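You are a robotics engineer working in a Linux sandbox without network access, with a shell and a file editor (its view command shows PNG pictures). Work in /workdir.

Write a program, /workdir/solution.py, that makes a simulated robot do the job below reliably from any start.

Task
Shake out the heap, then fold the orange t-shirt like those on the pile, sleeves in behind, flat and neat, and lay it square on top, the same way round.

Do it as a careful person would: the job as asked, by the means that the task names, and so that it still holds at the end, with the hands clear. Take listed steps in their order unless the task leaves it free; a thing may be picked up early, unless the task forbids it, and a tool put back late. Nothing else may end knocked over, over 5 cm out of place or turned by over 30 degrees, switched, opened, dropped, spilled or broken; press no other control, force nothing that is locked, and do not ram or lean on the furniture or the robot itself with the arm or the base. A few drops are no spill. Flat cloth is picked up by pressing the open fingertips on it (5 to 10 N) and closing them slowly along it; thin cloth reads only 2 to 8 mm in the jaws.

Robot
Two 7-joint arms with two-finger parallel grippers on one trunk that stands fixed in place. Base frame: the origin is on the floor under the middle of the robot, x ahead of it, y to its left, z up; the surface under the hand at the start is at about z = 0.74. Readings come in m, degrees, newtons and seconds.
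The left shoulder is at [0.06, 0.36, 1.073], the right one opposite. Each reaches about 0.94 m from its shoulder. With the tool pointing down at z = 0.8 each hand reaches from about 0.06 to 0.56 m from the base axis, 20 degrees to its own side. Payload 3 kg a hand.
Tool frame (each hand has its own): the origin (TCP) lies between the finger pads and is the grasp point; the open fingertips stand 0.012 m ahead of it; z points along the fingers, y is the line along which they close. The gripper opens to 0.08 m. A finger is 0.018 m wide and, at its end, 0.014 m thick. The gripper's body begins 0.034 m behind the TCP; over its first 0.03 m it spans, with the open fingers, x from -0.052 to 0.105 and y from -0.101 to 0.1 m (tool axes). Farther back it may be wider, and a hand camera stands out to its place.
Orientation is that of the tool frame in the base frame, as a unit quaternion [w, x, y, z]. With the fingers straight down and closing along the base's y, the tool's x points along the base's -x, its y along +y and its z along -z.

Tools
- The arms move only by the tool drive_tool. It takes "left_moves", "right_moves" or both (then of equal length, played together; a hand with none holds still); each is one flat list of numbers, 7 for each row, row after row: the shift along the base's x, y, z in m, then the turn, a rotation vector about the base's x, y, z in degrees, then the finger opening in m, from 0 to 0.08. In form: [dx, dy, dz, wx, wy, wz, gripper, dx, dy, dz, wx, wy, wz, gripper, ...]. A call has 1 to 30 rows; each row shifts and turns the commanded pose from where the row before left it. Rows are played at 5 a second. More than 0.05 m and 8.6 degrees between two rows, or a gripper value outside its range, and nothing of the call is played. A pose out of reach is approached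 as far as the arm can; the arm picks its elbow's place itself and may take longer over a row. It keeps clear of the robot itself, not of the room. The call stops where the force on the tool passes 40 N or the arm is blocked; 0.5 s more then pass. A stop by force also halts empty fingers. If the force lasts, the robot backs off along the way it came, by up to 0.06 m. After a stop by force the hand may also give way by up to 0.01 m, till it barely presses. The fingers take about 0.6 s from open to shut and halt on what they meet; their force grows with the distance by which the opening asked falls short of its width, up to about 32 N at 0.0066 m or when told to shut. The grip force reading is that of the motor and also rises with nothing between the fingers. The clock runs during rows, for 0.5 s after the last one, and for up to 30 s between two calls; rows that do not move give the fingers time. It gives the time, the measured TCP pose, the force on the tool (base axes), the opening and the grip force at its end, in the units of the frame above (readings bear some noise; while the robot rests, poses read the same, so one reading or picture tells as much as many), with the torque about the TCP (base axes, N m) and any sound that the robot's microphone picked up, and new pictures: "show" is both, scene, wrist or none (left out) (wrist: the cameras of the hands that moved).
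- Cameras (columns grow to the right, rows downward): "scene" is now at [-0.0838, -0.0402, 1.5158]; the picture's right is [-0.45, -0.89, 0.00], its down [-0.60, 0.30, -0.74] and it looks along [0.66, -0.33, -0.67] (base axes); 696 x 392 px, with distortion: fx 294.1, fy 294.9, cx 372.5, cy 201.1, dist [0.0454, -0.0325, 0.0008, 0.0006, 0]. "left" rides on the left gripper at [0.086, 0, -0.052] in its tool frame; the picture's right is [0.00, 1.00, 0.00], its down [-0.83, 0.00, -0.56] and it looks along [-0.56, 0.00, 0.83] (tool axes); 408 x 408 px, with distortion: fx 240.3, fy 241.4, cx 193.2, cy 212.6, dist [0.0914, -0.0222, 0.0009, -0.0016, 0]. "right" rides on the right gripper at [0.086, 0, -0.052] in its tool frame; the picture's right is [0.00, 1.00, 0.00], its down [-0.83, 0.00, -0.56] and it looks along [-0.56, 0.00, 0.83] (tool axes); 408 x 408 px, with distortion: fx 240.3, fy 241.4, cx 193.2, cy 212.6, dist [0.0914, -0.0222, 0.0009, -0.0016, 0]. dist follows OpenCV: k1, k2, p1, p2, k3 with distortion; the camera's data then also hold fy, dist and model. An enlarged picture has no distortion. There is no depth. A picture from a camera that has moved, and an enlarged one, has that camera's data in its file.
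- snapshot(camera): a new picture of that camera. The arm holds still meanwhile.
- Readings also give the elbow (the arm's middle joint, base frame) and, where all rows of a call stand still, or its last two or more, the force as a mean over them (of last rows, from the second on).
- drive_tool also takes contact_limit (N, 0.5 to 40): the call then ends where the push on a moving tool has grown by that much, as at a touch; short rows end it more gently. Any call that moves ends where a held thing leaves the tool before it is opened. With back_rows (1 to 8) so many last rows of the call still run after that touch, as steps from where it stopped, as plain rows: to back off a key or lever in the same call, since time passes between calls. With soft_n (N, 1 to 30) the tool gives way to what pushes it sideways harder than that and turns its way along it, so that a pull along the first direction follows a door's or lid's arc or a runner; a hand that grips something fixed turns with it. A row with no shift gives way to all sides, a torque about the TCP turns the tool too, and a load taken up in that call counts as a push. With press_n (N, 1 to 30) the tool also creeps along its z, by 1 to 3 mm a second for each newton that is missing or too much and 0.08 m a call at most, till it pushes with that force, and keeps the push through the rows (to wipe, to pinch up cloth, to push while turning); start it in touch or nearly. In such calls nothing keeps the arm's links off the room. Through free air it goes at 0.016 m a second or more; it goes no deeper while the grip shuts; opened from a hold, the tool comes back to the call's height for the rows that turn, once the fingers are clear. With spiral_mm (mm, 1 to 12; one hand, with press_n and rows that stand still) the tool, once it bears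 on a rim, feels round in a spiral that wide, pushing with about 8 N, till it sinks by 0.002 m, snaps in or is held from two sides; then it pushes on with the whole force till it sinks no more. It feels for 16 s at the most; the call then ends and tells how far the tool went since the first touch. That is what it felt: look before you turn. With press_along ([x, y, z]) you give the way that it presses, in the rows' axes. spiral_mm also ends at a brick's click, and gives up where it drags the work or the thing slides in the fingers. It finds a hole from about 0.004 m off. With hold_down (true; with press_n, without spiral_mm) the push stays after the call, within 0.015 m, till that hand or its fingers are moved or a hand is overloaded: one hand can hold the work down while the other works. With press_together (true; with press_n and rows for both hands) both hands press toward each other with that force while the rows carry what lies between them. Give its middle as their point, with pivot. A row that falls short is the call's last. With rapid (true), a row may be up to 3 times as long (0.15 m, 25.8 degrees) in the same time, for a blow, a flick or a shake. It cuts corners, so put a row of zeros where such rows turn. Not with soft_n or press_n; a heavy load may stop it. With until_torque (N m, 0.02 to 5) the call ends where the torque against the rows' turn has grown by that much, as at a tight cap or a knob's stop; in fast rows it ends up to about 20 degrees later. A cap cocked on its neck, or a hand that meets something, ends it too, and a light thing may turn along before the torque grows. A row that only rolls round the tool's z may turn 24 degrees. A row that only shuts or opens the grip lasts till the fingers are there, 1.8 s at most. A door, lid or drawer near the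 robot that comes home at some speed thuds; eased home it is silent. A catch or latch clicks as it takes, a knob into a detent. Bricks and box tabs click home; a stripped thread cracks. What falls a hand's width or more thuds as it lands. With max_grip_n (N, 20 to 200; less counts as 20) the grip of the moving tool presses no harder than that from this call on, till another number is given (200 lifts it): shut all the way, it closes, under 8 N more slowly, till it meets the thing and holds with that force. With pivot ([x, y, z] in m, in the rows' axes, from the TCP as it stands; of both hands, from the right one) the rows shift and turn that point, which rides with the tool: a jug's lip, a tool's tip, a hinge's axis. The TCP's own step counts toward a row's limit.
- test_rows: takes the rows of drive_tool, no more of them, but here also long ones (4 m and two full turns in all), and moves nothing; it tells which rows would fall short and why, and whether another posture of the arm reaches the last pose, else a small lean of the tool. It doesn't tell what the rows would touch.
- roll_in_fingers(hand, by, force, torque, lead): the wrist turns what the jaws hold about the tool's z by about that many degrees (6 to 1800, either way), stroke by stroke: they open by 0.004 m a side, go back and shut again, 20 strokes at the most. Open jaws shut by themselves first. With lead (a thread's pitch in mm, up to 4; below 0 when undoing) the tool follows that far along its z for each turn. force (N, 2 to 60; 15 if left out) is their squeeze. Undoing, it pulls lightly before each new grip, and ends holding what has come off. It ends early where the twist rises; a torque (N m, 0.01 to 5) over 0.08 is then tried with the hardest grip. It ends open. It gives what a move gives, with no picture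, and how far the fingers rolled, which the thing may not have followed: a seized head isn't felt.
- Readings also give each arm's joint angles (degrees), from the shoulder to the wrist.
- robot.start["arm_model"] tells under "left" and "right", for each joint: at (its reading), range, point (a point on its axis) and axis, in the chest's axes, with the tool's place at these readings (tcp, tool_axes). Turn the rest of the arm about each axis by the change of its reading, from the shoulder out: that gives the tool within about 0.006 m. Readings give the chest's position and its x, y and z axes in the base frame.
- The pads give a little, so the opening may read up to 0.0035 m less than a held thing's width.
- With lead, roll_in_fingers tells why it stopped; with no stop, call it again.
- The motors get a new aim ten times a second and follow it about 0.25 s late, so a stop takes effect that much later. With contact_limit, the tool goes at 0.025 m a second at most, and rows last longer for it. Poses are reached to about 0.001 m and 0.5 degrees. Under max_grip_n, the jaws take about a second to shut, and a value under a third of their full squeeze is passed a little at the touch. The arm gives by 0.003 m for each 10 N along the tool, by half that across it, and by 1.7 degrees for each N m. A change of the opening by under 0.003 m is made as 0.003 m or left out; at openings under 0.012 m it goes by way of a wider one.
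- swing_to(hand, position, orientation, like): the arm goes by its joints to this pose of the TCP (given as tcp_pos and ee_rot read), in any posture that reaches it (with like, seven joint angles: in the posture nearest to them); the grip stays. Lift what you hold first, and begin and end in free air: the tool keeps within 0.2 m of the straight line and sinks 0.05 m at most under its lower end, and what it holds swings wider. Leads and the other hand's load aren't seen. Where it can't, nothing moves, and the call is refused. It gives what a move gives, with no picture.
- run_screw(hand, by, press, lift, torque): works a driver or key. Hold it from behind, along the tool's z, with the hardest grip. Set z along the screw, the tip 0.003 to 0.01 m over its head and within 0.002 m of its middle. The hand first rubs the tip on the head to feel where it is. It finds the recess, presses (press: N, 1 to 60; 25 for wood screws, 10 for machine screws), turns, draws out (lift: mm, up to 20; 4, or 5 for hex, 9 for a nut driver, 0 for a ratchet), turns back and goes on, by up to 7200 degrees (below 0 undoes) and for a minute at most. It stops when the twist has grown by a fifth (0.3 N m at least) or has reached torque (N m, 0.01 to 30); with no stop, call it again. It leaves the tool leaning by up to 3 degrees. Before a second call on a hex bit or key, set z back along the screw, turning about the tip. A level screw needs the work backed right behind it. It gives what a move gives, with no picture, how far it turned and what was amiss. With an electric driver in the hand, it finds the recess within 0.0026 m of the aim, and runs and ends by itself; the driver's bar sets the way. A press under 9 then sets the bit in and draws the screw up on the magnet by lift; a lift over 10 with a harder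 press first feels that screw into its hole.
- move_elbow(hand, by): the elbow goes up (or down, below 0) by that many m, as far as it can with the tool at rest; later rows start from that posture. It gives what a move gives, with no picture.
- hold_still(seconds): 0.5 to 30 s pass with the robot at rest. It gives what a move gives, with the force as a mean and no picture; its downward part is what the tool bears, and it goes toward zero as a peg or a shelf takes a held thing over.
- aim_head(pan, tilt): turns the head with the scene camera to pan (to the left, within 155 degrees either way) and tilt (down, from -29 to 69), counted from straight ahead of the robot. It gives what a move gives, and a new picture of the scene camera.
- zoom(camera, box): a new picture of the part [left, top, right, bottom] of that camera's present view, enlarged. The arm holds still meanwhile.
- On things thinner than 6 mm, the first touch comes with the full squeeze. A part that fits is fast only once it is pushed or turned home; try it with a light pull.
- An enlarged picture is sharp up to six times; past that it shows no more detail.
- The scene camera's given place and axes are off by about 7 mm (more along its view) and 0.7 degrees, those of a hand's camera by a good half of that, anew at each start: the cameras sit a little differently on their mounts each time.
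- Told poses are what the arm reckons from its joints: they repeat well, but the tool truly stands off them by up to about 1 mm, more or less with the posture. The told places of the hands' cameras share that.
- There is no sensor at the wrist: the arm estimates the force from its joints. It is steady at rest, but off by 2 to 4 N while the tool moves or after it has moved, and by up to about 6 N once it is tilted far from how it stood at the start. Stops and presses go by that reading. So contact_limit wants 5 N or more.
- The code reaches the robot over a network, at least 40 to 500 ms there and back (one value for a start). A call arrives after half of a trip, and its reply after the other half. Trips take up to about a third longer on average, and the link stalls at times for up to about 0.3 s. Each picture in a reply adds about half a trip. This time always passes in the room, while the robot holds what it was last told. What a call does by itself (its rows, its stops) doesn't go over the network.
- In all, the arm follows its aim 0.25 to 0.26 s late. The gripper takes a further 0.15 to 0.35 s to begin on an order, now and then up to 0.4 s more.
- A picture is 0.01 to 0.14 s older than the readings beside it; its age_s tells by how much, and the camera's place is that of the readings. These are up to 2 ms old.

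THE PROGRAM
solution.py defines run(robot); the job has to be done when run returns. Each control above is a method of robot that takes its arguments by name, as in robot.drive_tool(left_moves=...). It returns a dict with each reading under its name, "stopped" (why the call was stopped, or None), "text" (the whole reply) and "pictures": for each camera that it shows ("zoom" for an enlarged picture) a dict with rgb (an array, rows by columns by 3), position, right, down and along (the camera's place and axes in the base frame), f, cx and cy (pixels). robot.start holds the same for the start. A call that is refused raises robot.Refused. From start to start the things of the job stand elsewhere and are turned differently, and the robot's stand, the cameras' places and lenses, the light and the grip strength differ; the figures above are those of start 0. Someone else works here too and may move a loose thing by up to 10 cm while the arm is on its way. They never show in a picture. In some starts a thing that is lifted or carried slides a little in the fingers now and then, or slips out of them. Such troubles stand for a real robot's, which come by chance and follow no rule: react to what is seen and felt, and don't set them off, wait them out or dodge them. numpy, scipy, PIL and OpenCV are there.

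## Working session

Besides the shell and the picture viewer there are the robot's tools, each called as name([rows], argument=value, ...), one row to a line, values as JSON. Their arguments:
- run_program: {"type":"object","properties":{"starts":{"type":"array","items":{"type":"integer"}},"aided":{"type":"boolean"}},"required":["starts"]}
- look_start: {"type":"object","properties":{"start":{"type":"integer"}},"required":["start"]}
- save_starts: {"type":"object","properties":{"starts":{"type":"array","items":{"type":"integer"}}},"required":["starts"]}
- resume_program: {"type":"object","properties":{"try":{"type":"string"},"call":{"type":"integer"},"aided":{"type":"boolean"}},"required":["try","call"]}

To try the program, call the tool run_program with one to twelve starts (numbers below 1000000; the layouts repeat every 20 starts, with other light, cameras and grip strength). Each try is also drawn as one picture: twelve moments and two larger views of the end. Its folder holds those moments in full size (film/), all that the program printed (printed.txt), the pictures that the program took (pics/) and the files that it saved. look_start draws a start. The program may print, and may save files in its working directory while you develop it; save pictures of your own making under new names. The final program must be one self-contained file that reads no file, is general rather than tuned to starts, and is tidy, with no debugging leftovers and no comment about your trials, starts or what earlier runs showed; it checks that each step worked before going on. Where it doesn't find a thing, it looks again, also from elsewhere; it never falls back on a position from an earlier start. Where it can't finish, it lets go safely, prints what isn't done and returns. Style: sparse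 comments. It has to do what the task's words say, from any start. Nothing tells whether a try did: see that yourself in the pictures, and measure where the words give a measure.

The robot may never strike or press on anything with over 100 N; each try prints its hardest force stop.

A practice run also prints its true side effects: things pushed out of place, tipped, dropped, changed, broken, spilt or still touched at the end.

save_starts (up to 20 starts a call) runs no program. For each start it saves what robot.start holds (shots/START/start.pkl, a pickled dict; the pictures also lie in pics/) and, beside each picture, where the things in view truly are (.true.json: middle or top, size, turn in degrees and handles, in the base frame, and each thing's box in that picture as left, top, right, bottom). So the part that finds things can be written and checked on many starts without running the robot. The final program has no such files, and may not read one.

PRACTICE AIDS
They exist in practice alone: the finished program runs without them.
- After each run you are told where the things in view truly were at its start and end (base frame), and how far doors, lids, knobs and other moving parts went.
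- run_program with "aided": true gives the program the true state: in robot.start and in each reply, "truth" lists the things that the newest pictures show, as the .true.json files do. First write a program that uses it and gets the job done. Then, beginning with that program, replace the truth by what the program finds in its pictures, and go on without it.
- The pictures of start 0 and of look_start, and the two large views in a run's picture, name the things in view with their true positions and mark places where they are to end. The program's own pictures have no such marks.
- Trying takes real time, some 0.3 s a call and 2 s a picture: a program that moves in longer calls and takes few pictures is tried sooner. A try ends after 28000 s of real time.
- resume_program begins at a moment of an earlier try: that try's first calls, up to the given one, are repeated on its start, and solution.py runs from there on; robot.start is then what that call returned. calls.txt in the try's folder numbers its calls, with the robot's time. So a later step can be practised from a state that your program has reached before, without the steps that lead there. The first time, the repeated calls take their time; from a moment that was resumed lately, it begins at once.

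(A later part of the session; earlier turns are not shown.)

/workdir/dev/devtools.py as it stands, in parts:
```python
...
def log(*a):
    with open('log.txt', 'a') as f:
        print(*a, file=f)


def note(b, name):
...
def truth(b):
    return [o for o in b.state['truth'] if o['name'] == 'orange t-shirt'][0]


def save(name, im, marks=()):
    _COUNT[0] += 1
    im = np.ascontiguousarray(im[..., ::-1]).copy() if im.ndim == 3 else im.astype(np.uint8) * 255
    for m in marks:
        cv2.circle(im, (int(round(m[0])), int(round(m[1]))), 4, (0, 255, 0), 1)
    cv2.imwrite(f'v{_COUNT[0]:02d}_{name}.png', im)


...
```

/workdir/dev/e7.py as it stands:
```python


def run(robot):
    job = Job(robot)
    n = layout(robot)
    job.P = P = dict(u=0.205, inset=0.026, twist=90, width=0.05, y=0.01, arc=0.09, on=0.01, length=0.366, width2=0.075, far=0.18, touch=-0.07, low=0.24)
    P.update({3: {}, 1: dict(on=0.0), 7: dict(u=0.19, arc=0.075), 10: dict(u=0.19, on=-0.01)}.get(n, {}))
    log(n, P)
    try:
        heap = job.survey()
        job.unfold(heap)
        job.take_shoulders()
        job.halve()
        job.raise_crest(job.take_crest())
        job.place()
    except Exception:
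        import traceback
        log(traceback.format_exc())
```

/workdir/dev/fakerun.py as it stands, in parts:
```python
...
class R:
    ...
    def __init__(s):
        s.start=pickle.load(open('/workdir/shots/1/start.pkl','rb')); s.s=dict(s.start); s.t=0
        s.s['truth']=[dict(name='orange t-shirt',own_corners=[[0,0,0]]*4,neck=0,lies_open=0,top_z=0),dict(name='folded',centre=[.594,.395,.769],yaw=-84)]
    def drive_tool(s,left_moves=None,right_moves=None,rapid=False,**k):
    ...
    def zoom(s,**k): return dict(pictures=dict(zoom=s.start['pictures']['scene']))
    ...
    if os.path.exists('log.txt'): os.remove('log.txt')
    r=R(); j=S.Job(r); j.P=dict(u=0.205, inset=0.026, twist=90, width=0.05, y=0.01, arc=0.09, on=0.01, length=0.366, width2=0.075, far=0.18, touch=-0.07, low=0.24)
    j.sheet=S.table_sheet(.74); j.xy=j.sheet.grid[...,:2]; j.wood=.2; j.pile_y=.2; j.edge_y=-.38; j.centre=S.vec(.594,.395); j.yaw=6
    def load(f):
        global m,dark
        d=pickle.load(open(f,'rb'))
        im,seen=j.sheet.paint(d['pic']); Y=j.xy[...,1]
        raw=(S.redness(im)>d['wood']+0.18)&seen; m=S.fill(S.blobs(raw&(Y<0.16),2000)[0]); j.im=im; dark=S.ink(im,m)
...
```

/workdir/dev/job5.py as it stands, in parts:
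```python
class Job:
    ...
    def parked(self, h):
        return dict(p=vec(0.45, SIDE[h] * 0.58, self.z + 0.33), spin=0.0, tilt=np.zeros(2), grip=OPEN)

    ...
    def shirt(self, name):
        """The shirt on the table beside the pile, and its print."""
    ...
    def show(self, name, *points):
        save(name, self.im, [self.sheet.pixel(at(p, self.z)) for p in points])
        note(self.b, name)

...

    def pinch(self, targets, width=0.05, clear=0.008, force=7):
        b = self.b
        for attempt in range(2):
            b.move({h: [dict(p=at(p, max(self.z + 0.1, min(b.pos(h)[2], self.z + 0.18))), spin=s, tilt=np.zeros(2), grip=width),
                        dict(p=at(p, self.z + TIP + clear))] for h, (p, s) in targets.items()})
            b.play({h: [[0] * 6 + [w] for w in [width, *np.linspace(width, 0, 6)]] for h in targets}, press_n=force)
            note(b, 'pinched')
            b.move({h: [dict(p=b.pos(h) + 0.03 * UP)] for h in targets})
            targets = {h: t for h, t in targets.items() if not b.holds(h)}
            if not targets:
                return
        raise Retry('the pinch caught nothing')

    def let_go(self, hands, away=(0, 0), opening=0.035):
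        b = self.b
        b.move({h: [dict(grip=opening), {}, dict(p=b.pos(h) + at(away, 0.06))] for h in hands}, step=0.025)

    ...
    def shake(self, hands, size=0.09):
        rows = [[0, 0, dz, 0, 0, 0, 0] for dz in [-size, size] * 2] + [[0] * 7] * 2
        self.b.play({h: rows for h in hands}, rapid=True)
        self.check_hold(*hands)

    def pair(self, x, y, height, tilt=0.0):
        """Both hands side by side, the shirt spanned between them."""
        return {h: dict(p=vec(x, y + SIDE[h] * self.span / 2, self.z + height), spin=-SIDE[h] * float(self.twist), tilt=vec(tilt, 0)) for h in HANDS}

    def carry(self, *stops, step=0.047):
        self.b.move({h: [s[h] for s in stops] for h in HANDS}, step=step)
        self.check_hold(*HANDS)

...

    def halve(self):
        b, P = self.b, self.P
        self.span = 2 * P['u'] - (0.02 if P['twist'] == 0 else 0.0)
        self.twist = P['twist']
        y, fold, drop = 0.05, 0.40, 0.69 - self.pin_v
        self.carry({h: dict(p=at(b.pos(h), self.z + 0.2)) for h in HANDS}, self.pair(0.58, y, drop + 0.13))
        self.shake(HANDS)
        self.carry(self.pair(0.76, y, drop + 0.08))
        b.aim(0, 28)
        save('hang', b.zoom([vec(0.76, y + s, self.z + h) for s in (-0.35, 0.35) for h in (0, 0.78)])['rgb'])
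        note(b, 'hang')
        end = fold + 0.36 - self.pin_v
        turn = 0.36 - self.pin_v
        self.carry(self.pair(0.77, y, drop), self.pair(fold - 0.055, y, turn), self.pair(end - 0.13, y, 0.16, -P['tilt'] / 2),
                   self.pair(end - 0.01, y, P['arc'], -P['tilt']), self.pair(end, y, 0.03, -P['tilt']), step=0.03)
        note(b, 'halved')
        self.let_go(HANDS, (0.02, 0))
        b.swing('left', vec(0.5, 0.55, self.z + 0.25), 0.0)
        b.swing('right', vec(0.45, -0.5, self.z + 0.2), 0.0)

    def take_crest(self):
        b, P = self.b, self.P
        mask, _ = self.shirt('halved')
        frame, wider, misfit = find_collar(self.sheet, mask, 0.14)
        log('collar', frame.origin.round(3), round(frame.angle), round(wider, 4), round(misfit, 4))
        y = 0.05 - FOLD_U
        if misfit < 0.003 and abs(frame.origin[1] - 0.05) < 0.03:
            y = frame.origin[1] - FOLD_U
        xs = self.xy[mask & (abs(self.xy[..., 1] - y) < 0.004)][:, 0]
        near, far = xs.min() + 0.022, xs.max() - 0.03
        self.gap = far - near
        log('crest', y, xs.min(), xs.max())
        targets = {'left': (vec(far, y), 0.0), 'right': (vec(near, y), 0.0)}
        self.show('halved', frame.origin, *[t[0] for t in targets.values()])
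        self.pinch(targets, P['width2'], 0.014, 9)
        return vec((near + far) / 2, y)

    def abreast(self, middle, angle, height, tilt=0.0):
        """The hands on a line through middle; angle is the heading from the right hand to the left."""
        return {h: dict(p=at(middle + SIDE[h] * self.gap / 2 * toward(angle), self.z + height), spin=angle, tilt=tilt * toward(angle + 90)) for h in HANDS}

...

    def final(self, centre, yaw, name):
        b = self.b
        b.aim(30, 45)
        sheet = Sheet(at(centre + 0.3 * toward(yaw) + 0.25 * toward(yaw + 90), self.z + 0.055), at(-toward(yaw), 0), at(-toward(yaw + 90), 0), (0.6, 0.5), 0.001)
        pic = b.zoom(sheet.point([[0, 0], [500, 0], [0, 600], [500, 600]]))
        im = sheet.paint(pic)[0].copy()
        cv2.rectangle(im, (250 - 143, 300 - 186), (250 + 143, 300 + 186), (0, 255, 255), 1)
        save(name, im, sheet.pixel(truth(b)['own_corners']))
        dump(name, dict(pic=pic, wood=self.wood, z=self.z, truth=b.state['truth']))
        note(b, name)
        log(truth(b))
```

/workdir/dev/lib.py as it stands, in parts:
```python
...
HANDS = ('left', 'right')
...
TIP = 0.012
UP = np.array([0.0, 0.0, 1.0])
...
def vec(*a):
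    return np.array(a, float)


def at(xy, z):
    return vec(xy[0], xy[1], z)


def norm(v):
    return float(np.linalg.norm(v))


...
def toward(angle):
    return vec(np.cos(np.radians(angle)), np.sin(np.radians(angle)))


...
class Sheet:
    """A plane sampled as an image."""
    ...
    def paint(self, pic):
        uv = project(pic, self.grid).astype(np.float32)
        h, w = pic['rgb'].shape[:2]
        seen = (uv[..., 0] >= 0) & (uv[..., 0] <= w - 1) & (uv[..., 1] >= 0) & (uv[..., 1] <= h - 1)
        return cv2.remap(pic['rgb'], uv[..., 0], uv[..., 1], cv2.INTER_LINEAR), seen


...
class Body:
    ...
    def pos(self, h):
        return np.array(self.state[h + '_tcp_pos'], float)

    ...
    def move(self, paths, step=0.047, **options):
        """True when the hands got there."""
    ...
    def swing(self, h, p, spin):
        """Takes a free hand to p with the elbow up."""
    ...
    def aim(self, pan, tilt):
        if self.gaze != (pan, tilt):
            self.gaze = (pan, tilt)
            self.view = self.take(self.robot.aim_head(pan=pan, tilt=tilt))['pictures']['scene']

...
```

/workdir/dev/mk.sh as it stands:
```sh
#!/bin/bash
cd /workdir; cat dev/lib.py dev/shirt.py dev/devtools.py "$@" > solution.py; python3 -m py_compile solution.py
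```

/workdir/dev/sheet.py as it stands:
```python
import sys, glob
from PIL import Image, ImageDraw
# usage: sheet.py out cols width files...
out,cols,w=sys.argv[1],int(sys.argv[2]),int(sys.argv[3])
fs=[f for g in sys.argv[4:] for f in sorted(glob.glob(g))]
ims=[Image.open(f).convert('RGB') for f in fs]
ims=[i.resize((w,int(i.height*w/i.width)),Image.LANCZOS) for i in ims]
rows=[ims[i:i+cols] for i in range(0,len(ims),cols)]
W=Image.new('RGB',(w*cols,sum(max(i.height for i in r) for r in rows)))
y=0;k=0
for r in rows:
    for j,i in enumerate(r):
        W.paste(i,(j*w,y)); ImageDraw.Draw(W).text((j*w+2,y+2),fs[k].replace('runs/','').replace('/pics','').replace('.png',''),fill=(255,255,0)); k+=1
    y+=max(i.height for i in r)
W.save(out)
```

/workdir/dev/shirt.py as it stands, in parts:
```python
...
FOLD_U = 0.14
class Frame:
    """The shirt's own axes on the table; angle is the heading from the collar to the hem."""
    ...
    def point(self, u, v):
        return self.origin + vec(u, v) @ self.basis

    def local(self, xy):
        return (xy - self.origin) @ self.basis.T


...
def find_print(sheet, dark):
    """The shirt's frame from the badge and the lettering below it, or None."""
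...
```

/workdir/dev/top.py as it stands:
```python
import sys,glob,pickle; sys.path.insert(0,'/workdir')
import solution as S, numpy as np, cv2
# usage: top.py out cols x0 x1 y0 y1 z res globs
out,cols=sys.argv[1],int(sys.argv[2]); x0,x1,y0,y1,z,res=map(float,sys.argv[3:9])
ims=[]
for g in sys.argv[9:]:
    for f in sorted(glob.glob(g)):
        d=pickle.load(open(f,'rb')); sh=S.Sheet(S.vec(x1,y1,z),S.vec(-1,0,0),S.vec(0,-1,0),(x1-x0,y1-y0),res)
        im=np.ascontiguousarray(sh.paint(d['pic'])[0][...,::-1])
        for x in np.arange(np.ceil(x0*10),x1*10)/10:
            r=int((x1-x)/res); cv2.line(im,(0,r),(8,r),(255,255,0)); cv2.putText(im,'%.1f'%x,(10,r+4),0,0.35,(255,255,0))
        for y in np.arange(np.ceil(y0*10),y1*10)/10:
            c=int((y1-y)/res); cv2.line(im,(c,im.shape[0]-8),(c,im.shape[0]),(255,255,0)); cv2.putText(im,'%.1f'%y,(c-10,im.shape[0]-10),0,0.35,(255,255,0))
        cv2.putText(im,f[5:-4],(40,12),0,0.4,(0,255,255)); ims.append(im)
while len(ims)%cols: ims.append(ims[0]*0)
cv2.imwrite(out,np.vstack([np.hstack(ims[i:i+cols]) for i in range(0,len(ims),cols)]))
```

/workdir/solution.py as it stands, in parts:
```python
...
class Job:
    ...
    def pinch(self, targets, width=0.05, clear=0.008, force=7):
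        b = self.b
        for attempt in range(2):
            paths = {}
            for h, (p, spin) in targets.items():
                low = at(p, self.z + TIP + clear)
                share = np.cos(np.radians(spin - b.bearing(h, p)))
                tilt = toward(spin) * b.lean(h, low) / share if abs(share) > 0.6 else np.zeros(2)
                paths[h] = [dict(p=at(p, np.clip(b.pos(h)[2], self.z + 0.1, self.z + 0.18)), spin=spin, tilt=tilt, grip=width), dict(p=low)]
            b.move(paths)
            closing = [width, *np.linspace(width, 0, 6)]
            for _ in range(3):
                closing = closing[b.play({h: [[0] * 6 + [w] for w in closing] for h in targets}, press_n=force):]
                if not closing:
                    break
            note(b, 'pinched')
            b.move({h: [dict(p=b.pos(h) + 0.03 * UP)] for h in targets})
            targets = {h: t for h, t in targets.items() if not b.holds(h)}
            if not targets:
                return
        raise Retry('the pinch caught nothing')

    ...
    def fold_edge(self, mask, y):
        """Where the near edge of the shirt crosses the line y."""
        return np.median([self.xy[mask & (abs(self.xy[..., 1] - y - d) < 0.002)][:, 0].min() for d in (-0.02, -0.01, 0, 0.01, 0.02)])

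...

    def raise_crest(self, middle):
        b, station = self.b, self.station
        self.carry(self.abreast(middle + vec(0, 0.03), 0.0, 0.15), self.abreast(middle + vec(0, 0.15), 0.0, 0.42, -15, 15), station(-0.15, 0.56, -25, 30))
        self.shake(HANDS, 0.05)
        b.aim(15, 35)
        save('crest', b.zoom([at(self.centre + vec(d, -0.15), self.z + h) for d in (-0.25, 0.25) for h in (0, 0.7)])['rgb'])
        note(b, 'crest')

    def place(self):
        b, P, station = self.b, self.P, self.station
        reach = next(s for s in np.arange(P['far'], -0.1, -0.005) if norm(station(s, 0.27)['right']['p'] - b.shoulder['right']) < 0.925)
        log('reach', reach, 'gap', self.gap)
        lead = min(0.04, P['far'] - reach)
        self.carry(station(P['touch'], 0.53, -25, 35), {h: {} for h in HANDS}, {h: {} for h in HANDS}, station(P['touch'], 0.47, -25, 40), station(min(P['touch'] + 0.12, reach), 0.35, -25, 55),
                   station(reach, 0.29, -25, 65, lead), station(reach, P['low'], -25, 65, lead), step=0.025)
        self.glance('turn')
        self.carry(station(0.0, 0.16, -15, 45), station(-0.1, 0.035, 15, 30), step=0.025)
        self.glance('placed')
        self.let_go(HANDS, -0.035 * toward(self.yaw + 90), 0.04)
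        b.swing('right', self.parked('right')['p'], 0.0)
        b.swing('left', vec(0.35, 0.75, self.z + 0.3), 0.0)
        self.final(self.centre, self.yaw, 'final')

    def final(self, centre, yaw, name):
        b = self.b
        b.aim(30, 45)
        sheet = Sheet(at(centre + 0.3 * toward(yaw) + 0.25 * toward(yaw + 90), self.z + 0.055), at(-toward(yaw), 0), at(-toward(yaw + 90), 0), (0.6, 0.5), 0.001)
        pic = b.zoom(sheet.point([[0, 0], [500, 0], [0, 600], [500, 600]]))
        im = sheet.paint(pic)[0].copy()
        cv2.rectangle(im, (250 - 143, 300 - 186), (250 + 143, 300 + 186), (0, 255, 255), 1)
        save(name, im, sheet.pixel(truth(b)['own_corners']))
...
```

View /tmp/b.png

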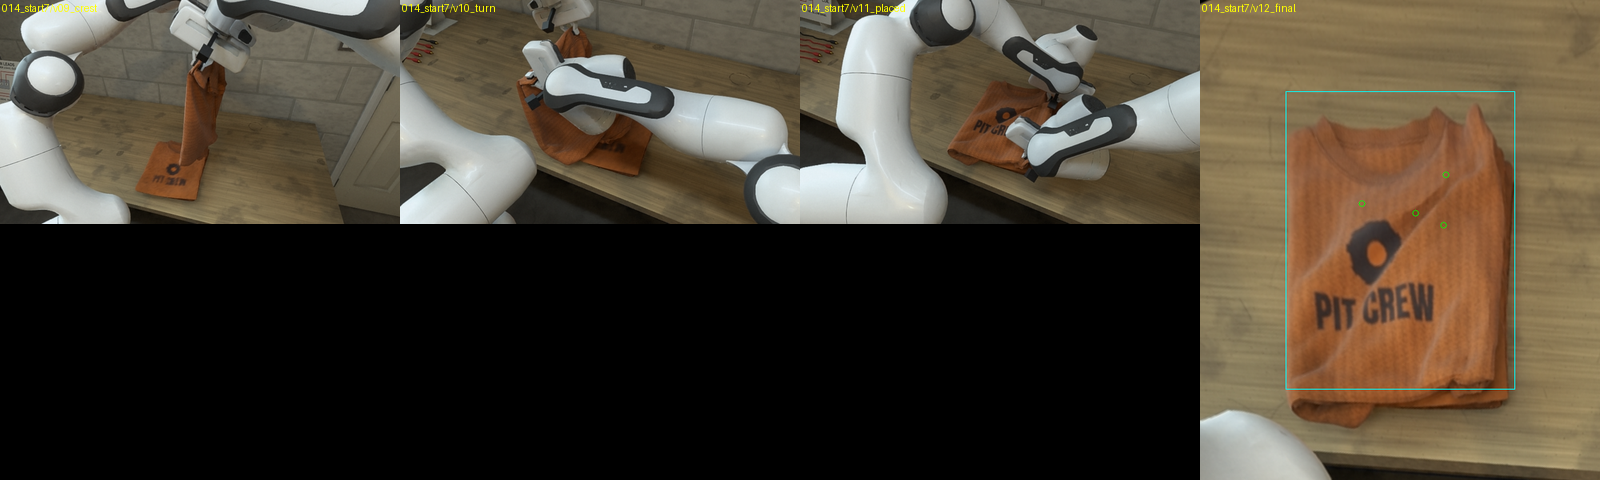

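```bash
cd /workdir && python3 - <<'E'
s=open('dev/job6.py').read()
i=s.index("    def pinch("); j=s.index("            b.move(paths)")
s=s[:i]+'''    def pinch(self, targets, width=0.05, clear=0.008, force=7, tilt={}):
        b = self.b
        for attempt in range(2):
            paths = {h: [dict(p=at(p, np.clip(b.pos(h)[2], self.z + 0.07, self.z + 0.14)), spin=spin, tilt=tilt.get(h, np.zeros(2)), grip=width),
                         dict(p=at(p, self.z + TIP + clear))] for h, (p, spin) in targets.items()}
'''+s[j:]
i=s.index("    def halve("); j=s.index("    def abreast(")
s=s[:i]+'''    def halve(self):
        b, P = self.b, self.P
        self.span = 2 * P['u']
        self.twist = P['twist']
        y, first, drop = P['y'], P['first'], 0.69 - self.pin_v
        self.carry({h: dict(p=at(b.pos(h), self.z + 0.2)) for h in HANDS}, self.pair(0.58, y, drop + 0.13))
        self.shake(HANDS)
        self.carry(self.pair(first, y, drop + 0.07))
        b.aim(0, 28)
        save('hang', b.zoom([vec(first, y + s, self.z + h) for s in (-0.35, 0.35) for h in (0, 0.78)])['rgb'])
        note(b, 'hang')
        self.carry(self.pair(first - 0.19, y, drop - 0.04), self.pair(0.33, y, 0.29), step=0.03)
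        mask, dark = self.shirt('hem')
        self.hem = np.median([self.xy[mask & (abs(self.xy[..., 1] - y + FOLD_U - d) < 0.002)][:, 0].max() for d in (-0.02, -0.01, 0, 0.01, 0.02)])
        self.show('hem', vec(self.hem, y - FOLD_U))
        end = self.hem - 0.683 + 2 * P['length'] - self.pin_v - 0.032 - 0.02
        log('hem', self.hem, 'end', end)
        self.carry(self.pair(end - 0.12, y, 0.17), self.pair(end, y, P['arc']), step=0.03)
        for _ in range(3):
            mask, dark = self.shirt('halving')
            frame = find_print(self.sheet, dark)
            fold = self.fold_edge(mask, y - FOLD_U)
            length = self.pin_v + 0.025 + np.hypot(end - fold, P['arc'] - 0.027)
            log('fold', fold, 'by pins', round(length, 3), 'by hem', round(0.683 - self.hem + fold, 3), 'by print', frame and (frame.origin[0] - fold).round(3))
            if length > P['length'] - 0.004:
                break
            end += min(0.04, 1.8 * (P['length'] - length))
            self.carry(self.pair(end, y, P['arc']), step=0.02)
        self.carry(self.pair(end + P['on'], y, 0.045), step=0.02)
        note(b, 'halved')
        self.pin_x = end + P['on']
        self.let_go(HANDS, (0.02, 0))
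        b.swing('left', vec(0.5, 0.55, self.z + 0.25), 0.0)
        b.swing('right', vec(0.4, -0.5, self.z + 0.14), 0.0)

    def take_crest(self):
        b, P = self.b, self.P
        mask, dark = self.shirt('halved')
        frame = find_print(self.sheet, dark)
        y = P['y'] - FOLD_U
        fold = self.fold_edge(mask, y)
        near, far = fold + 0.022, min(fold + P['length'] - 0.065, self.hem - 0.025)
        self.gap = far - near
        log('crest', y, fold, 'pin_x', self.pin_x, 'gap', self.gap, frame and (frame.origin.round(3), round(frame.angle)))
        targets = {'left': (vec(far, y), 0.0), 'right': (vec(near, y), 0.0)}
        self.show('halved', *[t[0] for t in targets.values()])
        self.pinch(targets, P['width2'], 0.014, 9, {'right': vec(10, 0)})
        return vec((near + far) / 2, y)

'''+s[j:]
i=s.index("    def raise_crest("); j=s.index("    def final(")
s=s[:i]+'''    def raise_crest(self, middle):
        b, station = self.b, self.station
        self.carry(self.abreast(middle + vec(0, 0.03), 0.0, 0.15), self.abreast(middle + vec(0, 0.12), 0.0, 0.42, -15, 15), self.abreast(vec(0.62, 0.0), 65.0, 0.58))
        self.shake(HANDS, 0.05)
        b.aim(0, 30)
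        sheet = Sheet(at(vec(0.62, 0) + 0.3 * toward(65), self.z + 0.63), -UP, at(-toward(65), 0), (0.6, 0.6), 0.0015)
        save('face', sheet.paint(b.zoom(sheet.point([[0, 0], [400, 0], [0, 400], [400, 400]])))[0])
        note(b, 'face')
        self.carry(station(-0.15, 0.56, -25, 30))
        note(b, 'crest')

    def place(self):
        b, P, station = self.b, self.P, self.station
        reach = next(s for s in np.arange(P['far'], -0.1, -0.005) if norm(station(s, 0.27)['right']['p'] - b.shoulder['right']) < 0.925)
        log('reach', reach, 'gap', self.gap)
        lead = min(0.04, P['far'] - reach)
        self.carry(station(P['touch'] - 0.06, 0.53, -25, 35))
        b.move({h: [{}] * 5 for h in HANDS})
        self.carry(station(P['touch'] + 0.03, 0.46, -25, 40), station(min(P['touch'] + 0.14, reach), 0.35, -25, 55),
                   station(reach, 0.29, -25, 65, lead), station(reach, P['low'], -25, 65, lead), step=0.025)
        note(b, 'turn')
        self.carry(station(0.0, 0.16, -15, 45), station(P['end'], 0.035, 15, 30), step=0.025)
        note(b, 'placed')
        side = at(toward(self.yaw + 90), 0)
        b.move({h: [dict(grip=0.035), {}, dict(p=b.pos(h) - 0.05 * side + 0.005 * UP), dict(p=b.pos(h) - 0.07 * side + 0.08 * UP)] for h in HANDS}, step=0.025)
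        b.swing('right', self.parked('right')['p'], 0.0)
        b.swing('left', vec(0.35, 0.8, self.z + 0.3), 0.0)
        self.final(self.centre, self.yaw, 'final')

'''+s[j:]
s=s.replace("""        log(truth(b))
""","""        t, pile = truth(b), Frame(centre, yaw)
        log('RESULT (s, t)', {k: pile.local(np.array(t[k])[..., :2]).round(3).tolist() for k in ('corners', 'own_corners', 'neck')}, 'top', round(t['top_z'] - 0.779, 3), 'open', t['lies_open'])
""")
open('dev/job6.py','w').write(s)
s=open('dev/e7.py').read()
s=s.replace("touch=-0.07, low=0.24)","touch=-0.05, low=0.24, first=0.78, end=-0.12)").replace("on=0.01","on=0.005")
s=s.replace("{3: {}, 1: dict(on=0.0), 7: dict(u=0.19, arc=0.075), 10: dict(u=0.19, on=-0.01)}","{3: {}, 1: dict(u=0.19), 7: dict(u=0.19, first=0.76), 10: dict(first=0.76)}")
open('dev/e7.py','w').write(s)
s=open('dev/fakerun.py').read()
s=s.replace("touch=-0.07, low=0.24)","touch=-0.05, low=0.24, first=0.78, end=-0.12)").replace("own_corners=[[0,0,0]]*4,neck=0","own_corners=[[0,0,0]]*4,corners=[[0,0,0]]*4,neck=[0,0,0]")
open('dev/fakerun.py','w').write(s)
E
dev/mk.sh dev/job6.py dev/e7.py && python3 dev/fakerun.py && grep -v joints /tmp/fr/log.txt | grep -v truth | tail -14 | cut -c1-170
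```

```text
(-1, np.float64(-1.0))
114.0
[63.0] hem: l [0.33, 0.215, 1.03] o=0.003 r [0.33, -0.195, 1.03] o=0.003
hem 0.788 end 0.6986249999999999
fold 0.45400000000000007 by pins 0.364 by hem 0.349 by print 0.317
[67.8] halved: l [0.709, 0.215, 0.785] o=0.003 r [0.709, -0.195, 0.785] o=0.003
crest -0.13 0.45400000000000007 pin_x 0.708625 gap 0.279 (array([0.771, 0.038]), 175)
[77.4] halved: l [0.5, 0.55, 0.99] o=0.035 r [0.4, -0.5, 0.88] o=0.035
[84.0] pinched: l [0.755, -0.13, 0.766] o=0.003 r [0.476, -0.13, 0.766] o=0.003
[91.0] face: l [0.679, 0.126, 1.32] o=0.003 r [0.561, -0.126, 1.32] o=0.003
[93.4] crest: l [0.727, 0.258, 1.339] o=0.003 r [0.45, 0.229, 1.339] o=0.003
reach 0.10999999999999993 gap 0.279
[100.4] turn: l [0.696, 0.557, 1.019] o=0.003 r [0.422, 0.488, 1.019] o=0.003
[103.8] placed: l [0.724, 0.288, 0.814] o=0.003 r [0.446, 0.259, 0.814] o=0.003
[114.0] final: l [0.35, 0.8, 1.04] o=0.035 r [0.45, -0.58, 1.07] o=0.035
RESULT (s, t) {'corners': [[-0.331, -0.632], [-0.331, -0.632], [-0.331, -0.632], [-0.331, -0.632]], 'own_corners': [[-0.331, -0.632], [-0.331, -0.632], [-0.331, -0.632], 
```

run_program(starts=[3,1,7,10], aided=true)

```text
start 3: the program ran to its end; ended at 170 s after 79 calls; force stops 0; side effects: none; picture: runs/015_start3/film.png
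truly, at the start (base frame, m): orange t-shirt middle [0.632, -0.167, 0.784], its own corners (two of the hem, then the upper outer ends) [[0.538, -0.175, 0.743], [0.642, -0.149, 0.742], [0.551, -0.292, 0.752], [0.563, -0.108, 0.741]], the middle of its top edge [0.741, -0.199, 0.744], 12% lying open; folded orange t-shirt middle [0.57, 0.335, 0.769], turned -95.0 degrees; folded orange t-shirt middle [0.586, 0.332, 0.749], turned -98.0 degrees
truly, at the end (base frame, m): orange t-shirt middle [0.518, 0.348, 0.796], its own corners (two of the hem, then the upper outer ends) [[0.593, 0.329, 0.782], [0.617, 0.303, 0.792], [0.618, 0.37, 0.79], [0.535, 0.286, 0.781]], the middle of its top edge [0.7, 0.339, 0.781], 28% lying open

start 1: the program ran to its end; ended at 215 s after 79 calls; force stops 0; side effects: none; picture: runs/015_start1/film.png
truly, at the start (base frame, m): orange t-shirt middle [0.632, -0.167, 0.784], its own corners (two of the hem, then the upper outer ends) [[0.538, -0.175, 0.743], [0.642, -0.149, 0.742], [0.551, -0.292, 0.752], [0.563, -0.108, 0.741]], the middle of its top edge [0.741, -0.199, 0.744], 12% lying open; folded orange t-shirt middle [0.594, 0.365, 0.769], turned -101.0 degrees; folded orange t-shirt middle [0.61, 0.368, 0.749], turned -104.0 degrees
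truly, at the end (base frame, m): orange t-shirt middle [0.563, 0.371, 0.794], its own corners (two of the hem, then the upper outer ends) [[0.693, 0.346, 0.781], [0.657, 0.295, 0.786], [0.63, 0.393, 0.791], [0.586, 0.328, 0.783]], the middle of its top edge [0.727, 0.346, 0.783], 28% lying open

start 7: the program ran to its end; ended at 193 s after 80 calls; force stops 0; side effects: none; picture: runs/015_start7/film.png
truly, at the start (base frame, m): orange t-shirt middle [0.648, -0.213, 0.784], its own corners (two of the hem, then the upper outer ends) [[0.742, -0.205, 0.743], [0.638, -0.231, 0.742], [0.729, -0.088, 0.752], [0.717, -0.272, 0.741]], the middle of its top edge [0.539, -0.181, 0.744], 12% lying open; folded orange t-shirt middle [0.588, 0.334, 0.769], turned -86.0 degrees; folded orange t-shirt middle [0.603, 0.343, 0.749], turned -89.0 degrees
truly, at the end (base frame, m): orange t-shirt middle [0.547, 0.339, 0.792], its own corners (two of the hem, then the upper outer ends) [[0.663, 0.323, 0.781], [0.693, 0.265, 0.783], [0.608, 0.366, 0.794], [0.601, 0.293, 0.787]], the middle of its top edge [0.719, 0.344, 0.781], 28% lying open

start 10: the program ran to its end; ended at 172 s after 75 calls; force stops 0; side effects: none; picture: runs/015_start10/film.png
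truly, at the start (base frame, m): orange t-shirt middle [0.649, -0.212, 0.784], its own corners (two of the hem, then the upper outer ends) [[0.742, -0.205, 0.743], [0.638, -0.231, 0.742], [0.729, -0.087, 0.752], [0.717, -0.272, 0.741]], the middle of its top edge [0.539, -0.181, 0.744], 12% lying open; folded orange t-shirt middle [0.583, 0.382, 0.769], turned -94.0 degrees; folded orange t-shirt middle [0.6, 0.38, 0.749], turned -97.0 degrees
truly, at the end (base frame, m): orange t-shirt middle [0.534, 0.393, 0.79], its own corners (two of the hem, then the upper outer ends) [[0.623, 0.368, 0.781], [0.694, 0.29, 0.781], [0.603, 0.424, 0.789], [0.564, 0.345, 0.78]], the middle of its top edge [0.693, 0.381, 0.785], 27% lying open
```

```bash
cd /workdir; for s in 3 1 7 10; do echo == $s; grep -v joints runs/015_start$s/log.txt | grep -v '  truth' | awk '/hang/{f=1} f' | grep -v "^{" | grep -E "^(hem|fold|crest|reach|RESULT|  st|  sh)|pinched" | cut -c1-290 ; done; python3 dev/top.py /tmp/a.png 4 0.3 0.9 -0.33 0.4 0.745 0.002 'runs/015_*/d*_hem.pkl' 'runs/015_*/d*_halved.pkl';  python3 dev/sheet.py /tmp/b.png 4 365 'runs/015_*/v*_face.png' 'runs/015_*/v*_final.png'
```

```text
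== 3
hem 0.6480000000000001 end 0.558625
fold 0.3400000000000001 by pins 0.339 by hem 0.375 by print 0.338
fold 0.3660000000000001 by pins 0.352 by hem 0.401 by print 0.353
fold 0.3760000000000001 by pins 0.366 by hem 0.411 by print 0.365
crest -0.13 0.3760000000000001 pin_x 0.6281410724466359 gap 0.22499999999999998 (array([0.741, 0.03 ]), -176)
[134.6] pinched: l [0.624, -0.131, 0.757] o=0.007 r [0.4, -0.129, 0.758] o=0.0086
reach 0.13999999999999996 gap 0.22499999999999998
RESULT (s, t) {'corners': [[-0.124, -0.19], [-0.137, 0.116], [0.149, 0.109], [0.155, -0.172]], 'own_corners': [[-0.004, 0.023], [-0.028, 0.05], [0.039, 0.045], [-0.052, -0.031]], 'neck': [0.015, 0.129]} top 0.067 open 0.28
== 1
hem 0.6600000000000001 end 0.57625
fold 0.33000000000000007 by pins 0.36 by hem 0.353 by print 0.369
fold 0.3420000000000001 by pins 0.359 by hem 0.365 by print 0.368
fold 0.3480000000000001 by pins 0.365 by hem 0.371 by print 0.375
crest -0.13 0.3480000000000001 pin_x 0.6049740906192983 gap 0.265 (array([0.717, 0.005]), 179)
[168.1] pinched: l [0.636, -0.13, 0.756] o=0.0084 r [0.372, -0.129, 0.757] o=0.0072
reach 0.0799999999999999 gap 0.265
RESULT (s, t) {'corners': [[-0.129, -0.19], [-0.14, 0.122], [0.15, 0.12], [0.116, -0.184]], 'own_corners': [[0.0, 0.101], [-0.057, 0.075], [0.034, 0.03], [-0.038, -0.001]], 'neck': [0.007, 0.134]} top 0.059 open 0.28
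== 7
hem 0.6740000000000002 end 0.59025
fold 0.3460000000000001 by pins 0.358 by hem 0.355 by print 0.348
fold 0.3580000000000001 by pins 0.36 by hem 0.367 by print 0.35
fold 0.3640000000000001 by pins 0.364 by hem 0.373 by print 0.355
crest -0.13 0.3640000000000001 pin_x 0.6198683780983484 gap 0.263 (array([0.718, 0.01 ]), 177)
  stopped: stopped in row 6 (right hand): the held thing left the tool; the commanded pose is now the
[156.5] pinched: l [0.65, -0.13, 0.757] o=0.008 r [0.39, -0.129, 0.758] o=0.0073
reach 0.16999999999999998 gap 0.263
RESULT (s, t) {'corners': [[0.135, -0.204], [-0.131, -0.19], [-0.125, 0.119], [0.136, 0.139]], 'own_corners': [[-0.016, 0.074], [-0.076, 0.1], [0.031, 0.022], [-0.042, 0.01]], 'neck': [0.001, 0.131]} top 0.046 open 0.28
== 10
hem 0.6780000000000002 end 0.5886250000000001
fold 0.3560000000000001 by pins 0.352 by hem 0.361 by print 0.344
fold 0.3680000000000001 by pins 0.364 by hem 0.373 by print 0.358
crest -0.13 0.3680000000000001 pin_x 0.6181410724466359 gap 0.263 (array([0.725, 0.019]), 179)
[136.5] pinched: l [0.654, -0.131, 0.757] o=0.0081 r [0.393, -0.128, 0.758] o=0.0078
reach 0.09499999999999992 gap 0.263
RESULT (s, t) {'corners': [[0.13, -0.225], [-0.139, -0.186], [-0.133, 0.121], [0.145, 0.109]], 'own_corners': [[-0.011, 0.041], [-0.084, 0.117], [0.043, 0.017], [-0.038, -0.016]], 'neck': [0.007, 0.11]} top 0.037 open 0.27
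```

View /tmp/a.png

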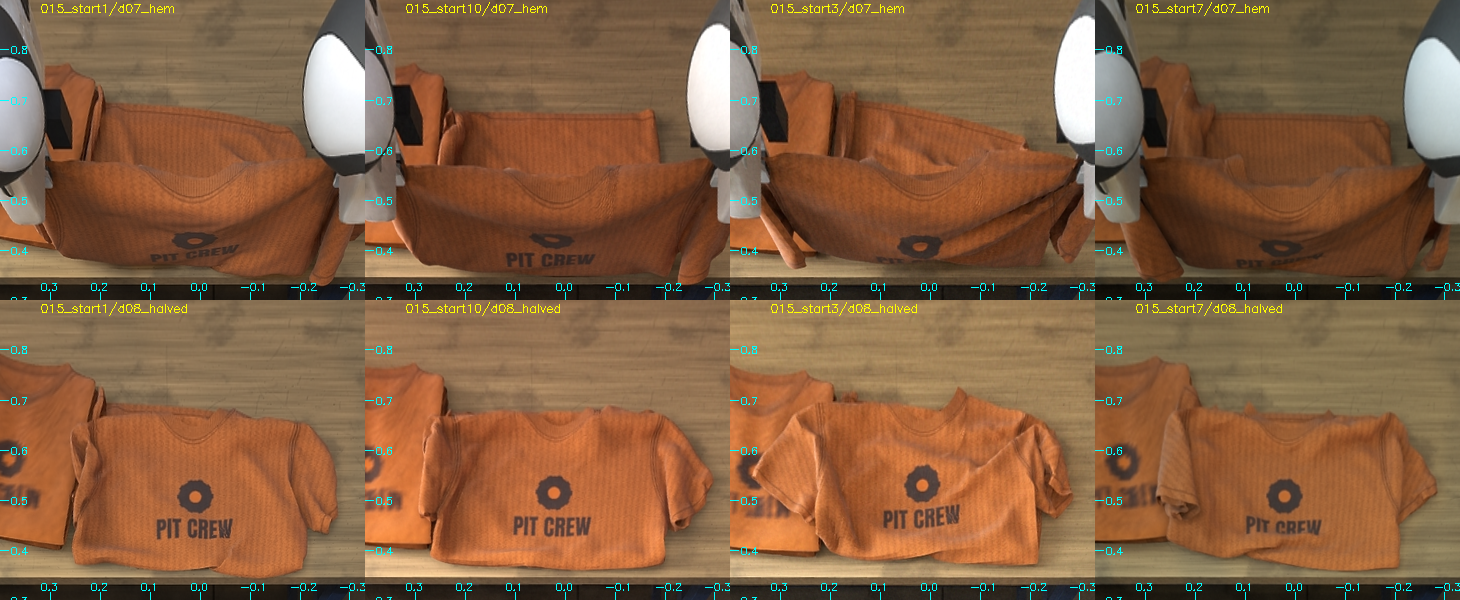

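View /tmp/b.png

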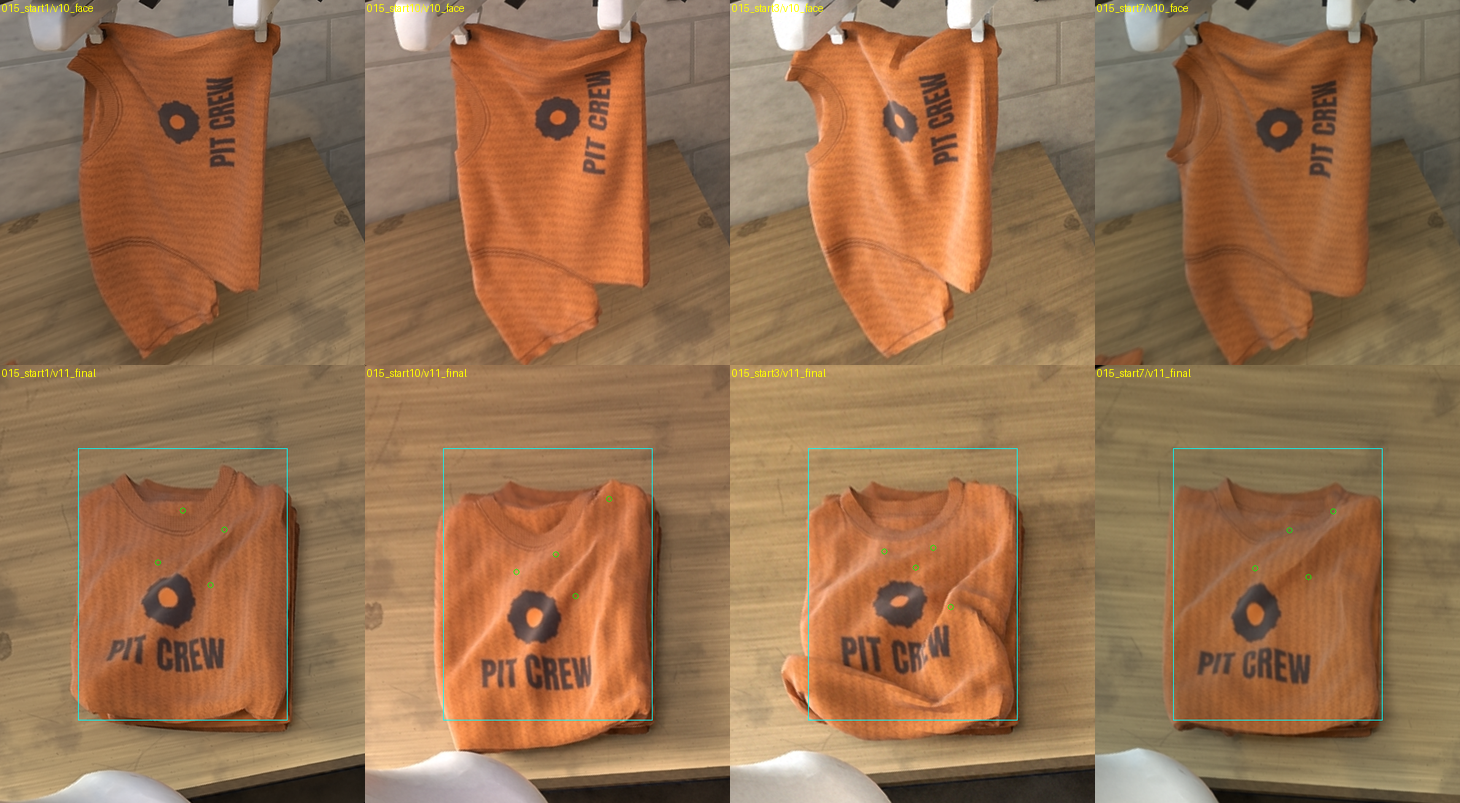

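```bash
cd /workdir && cat > /tmp/pv.py <<'E'
import sys,glob,pickle; sys.path.insert(0,'/workdir')
import solution as S, numpy as np, cv2
from solution import *
ims=[]
for f in ['runs/015_start3','runs/015_start10']:
    d=pickle.load(open(f+'/d00_survey.pkl','rb'))
    ps=[o for o in d['truth'] if o['name'].startswith('folded')]
    print(ps)
    top=max(ps,key=lambda o:o['centre'][2]); centre=vec(*top['centre'][:2]); yaw=top['yaw']+90
    sheet = Sheet(at(centre + 0.25 * toward(yaw) + 0.2 * toward(yaw + 90), d['z'] + 0.039), at(-toward(yaw), 0), at(-toward(yaw + 90), 0), (0.5, 0.4), 0.001)
    for pic in [d['head'], d['views'][0][1], d['views'][2][1], d['views'][4][1]]:
        im=np.ascontiguousarray(sheet.paint(pic)[0][...,::-1]); cv2.rectangle(im,(200-143,250-186),(200+143,250+186),(255,255,0),1); ims.append(im)
cv2.imwrite('/tmp/a.png',cv2.resize(np.vstack([np.hstack(ims[i:i+4]) for i in (0,4)]),None,fx=.85,fy=.85,interpolation=cv2.INTER_AREA))
E
python3 /tmp/pv.py; cat shots/0/pics/*scene*.true.json | head -60 | tr -d ' \n' | cut -c1-1500
```

```text
[{'name': 'folded orange t-shirt', 'centre': [0.57, 0.335, 0.769], 'size': [0.286, 0.372, 0.02], 'yaw': -95.0, 'tilt': 0, 'foot_top_z': [0.76, 0.779]}, {'name': 'folded orange t-shirt', 'centre': [0.586, 0.332, 0.749], 'size': [0.286, 0.372, 0.02], 'yaw': -98.0, 'tilt': 0, 'foot_top_z': [0.736, 0.762]}]
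[{'name': 'folded orange t-shirt', 'centre': [0.583, 0.382, 0.769], 'size': [0.286, 0.372, 0.02], 'yaw': -94.0, 'tilt': 0, 'foot_top_z': [0.76, 0.779]}, {'name': 'folded orange t-shirt', 'centre': [0.6, 0.38, 0.749], 'size': [0.286, 0.372, 0.02], 'yaw': -97.0, 'tilt': 0, 'foot_top_z': [0.736, 0.762]}]
{"time_s":0.0,"things":[{"name":"oranget-shirt","centre":[0.632,-0.167,0.784],"corners":[[0.542,-0.097,0.743],[0.566,-0.312,0.747],[0.74,-0.239,0.75],[0.695,-0.092,0.801]],"top_z":0.884,"own_corners":[[0.538,-0.175,0.743],[0.642,-0.149,0.742],[0.551,-0.292,0.752],[0.563,-0.108,0.741]],"lies_open":0.12,"neck":[0.741,-0.199,0.744],"box":[276,194,355,260]},{"name":"foldedoranget-shirt","centre":[0.582,0.372,0.769],"size":[0.286,0.372,0.02],"yaw":-95.0,"tilt":0,"foot_top_z":[0.76,0.779],"box":[31,250,181,398]},{"name":"foldedoranget-shirt","centre":[0.599,0.369,0.749],"size":[0.286,0.372,0.02],"yaw":-98.0,"tilt":0,"foot_top_z":[0.736,0.762],"box":[42,254,183,397]}]}
```

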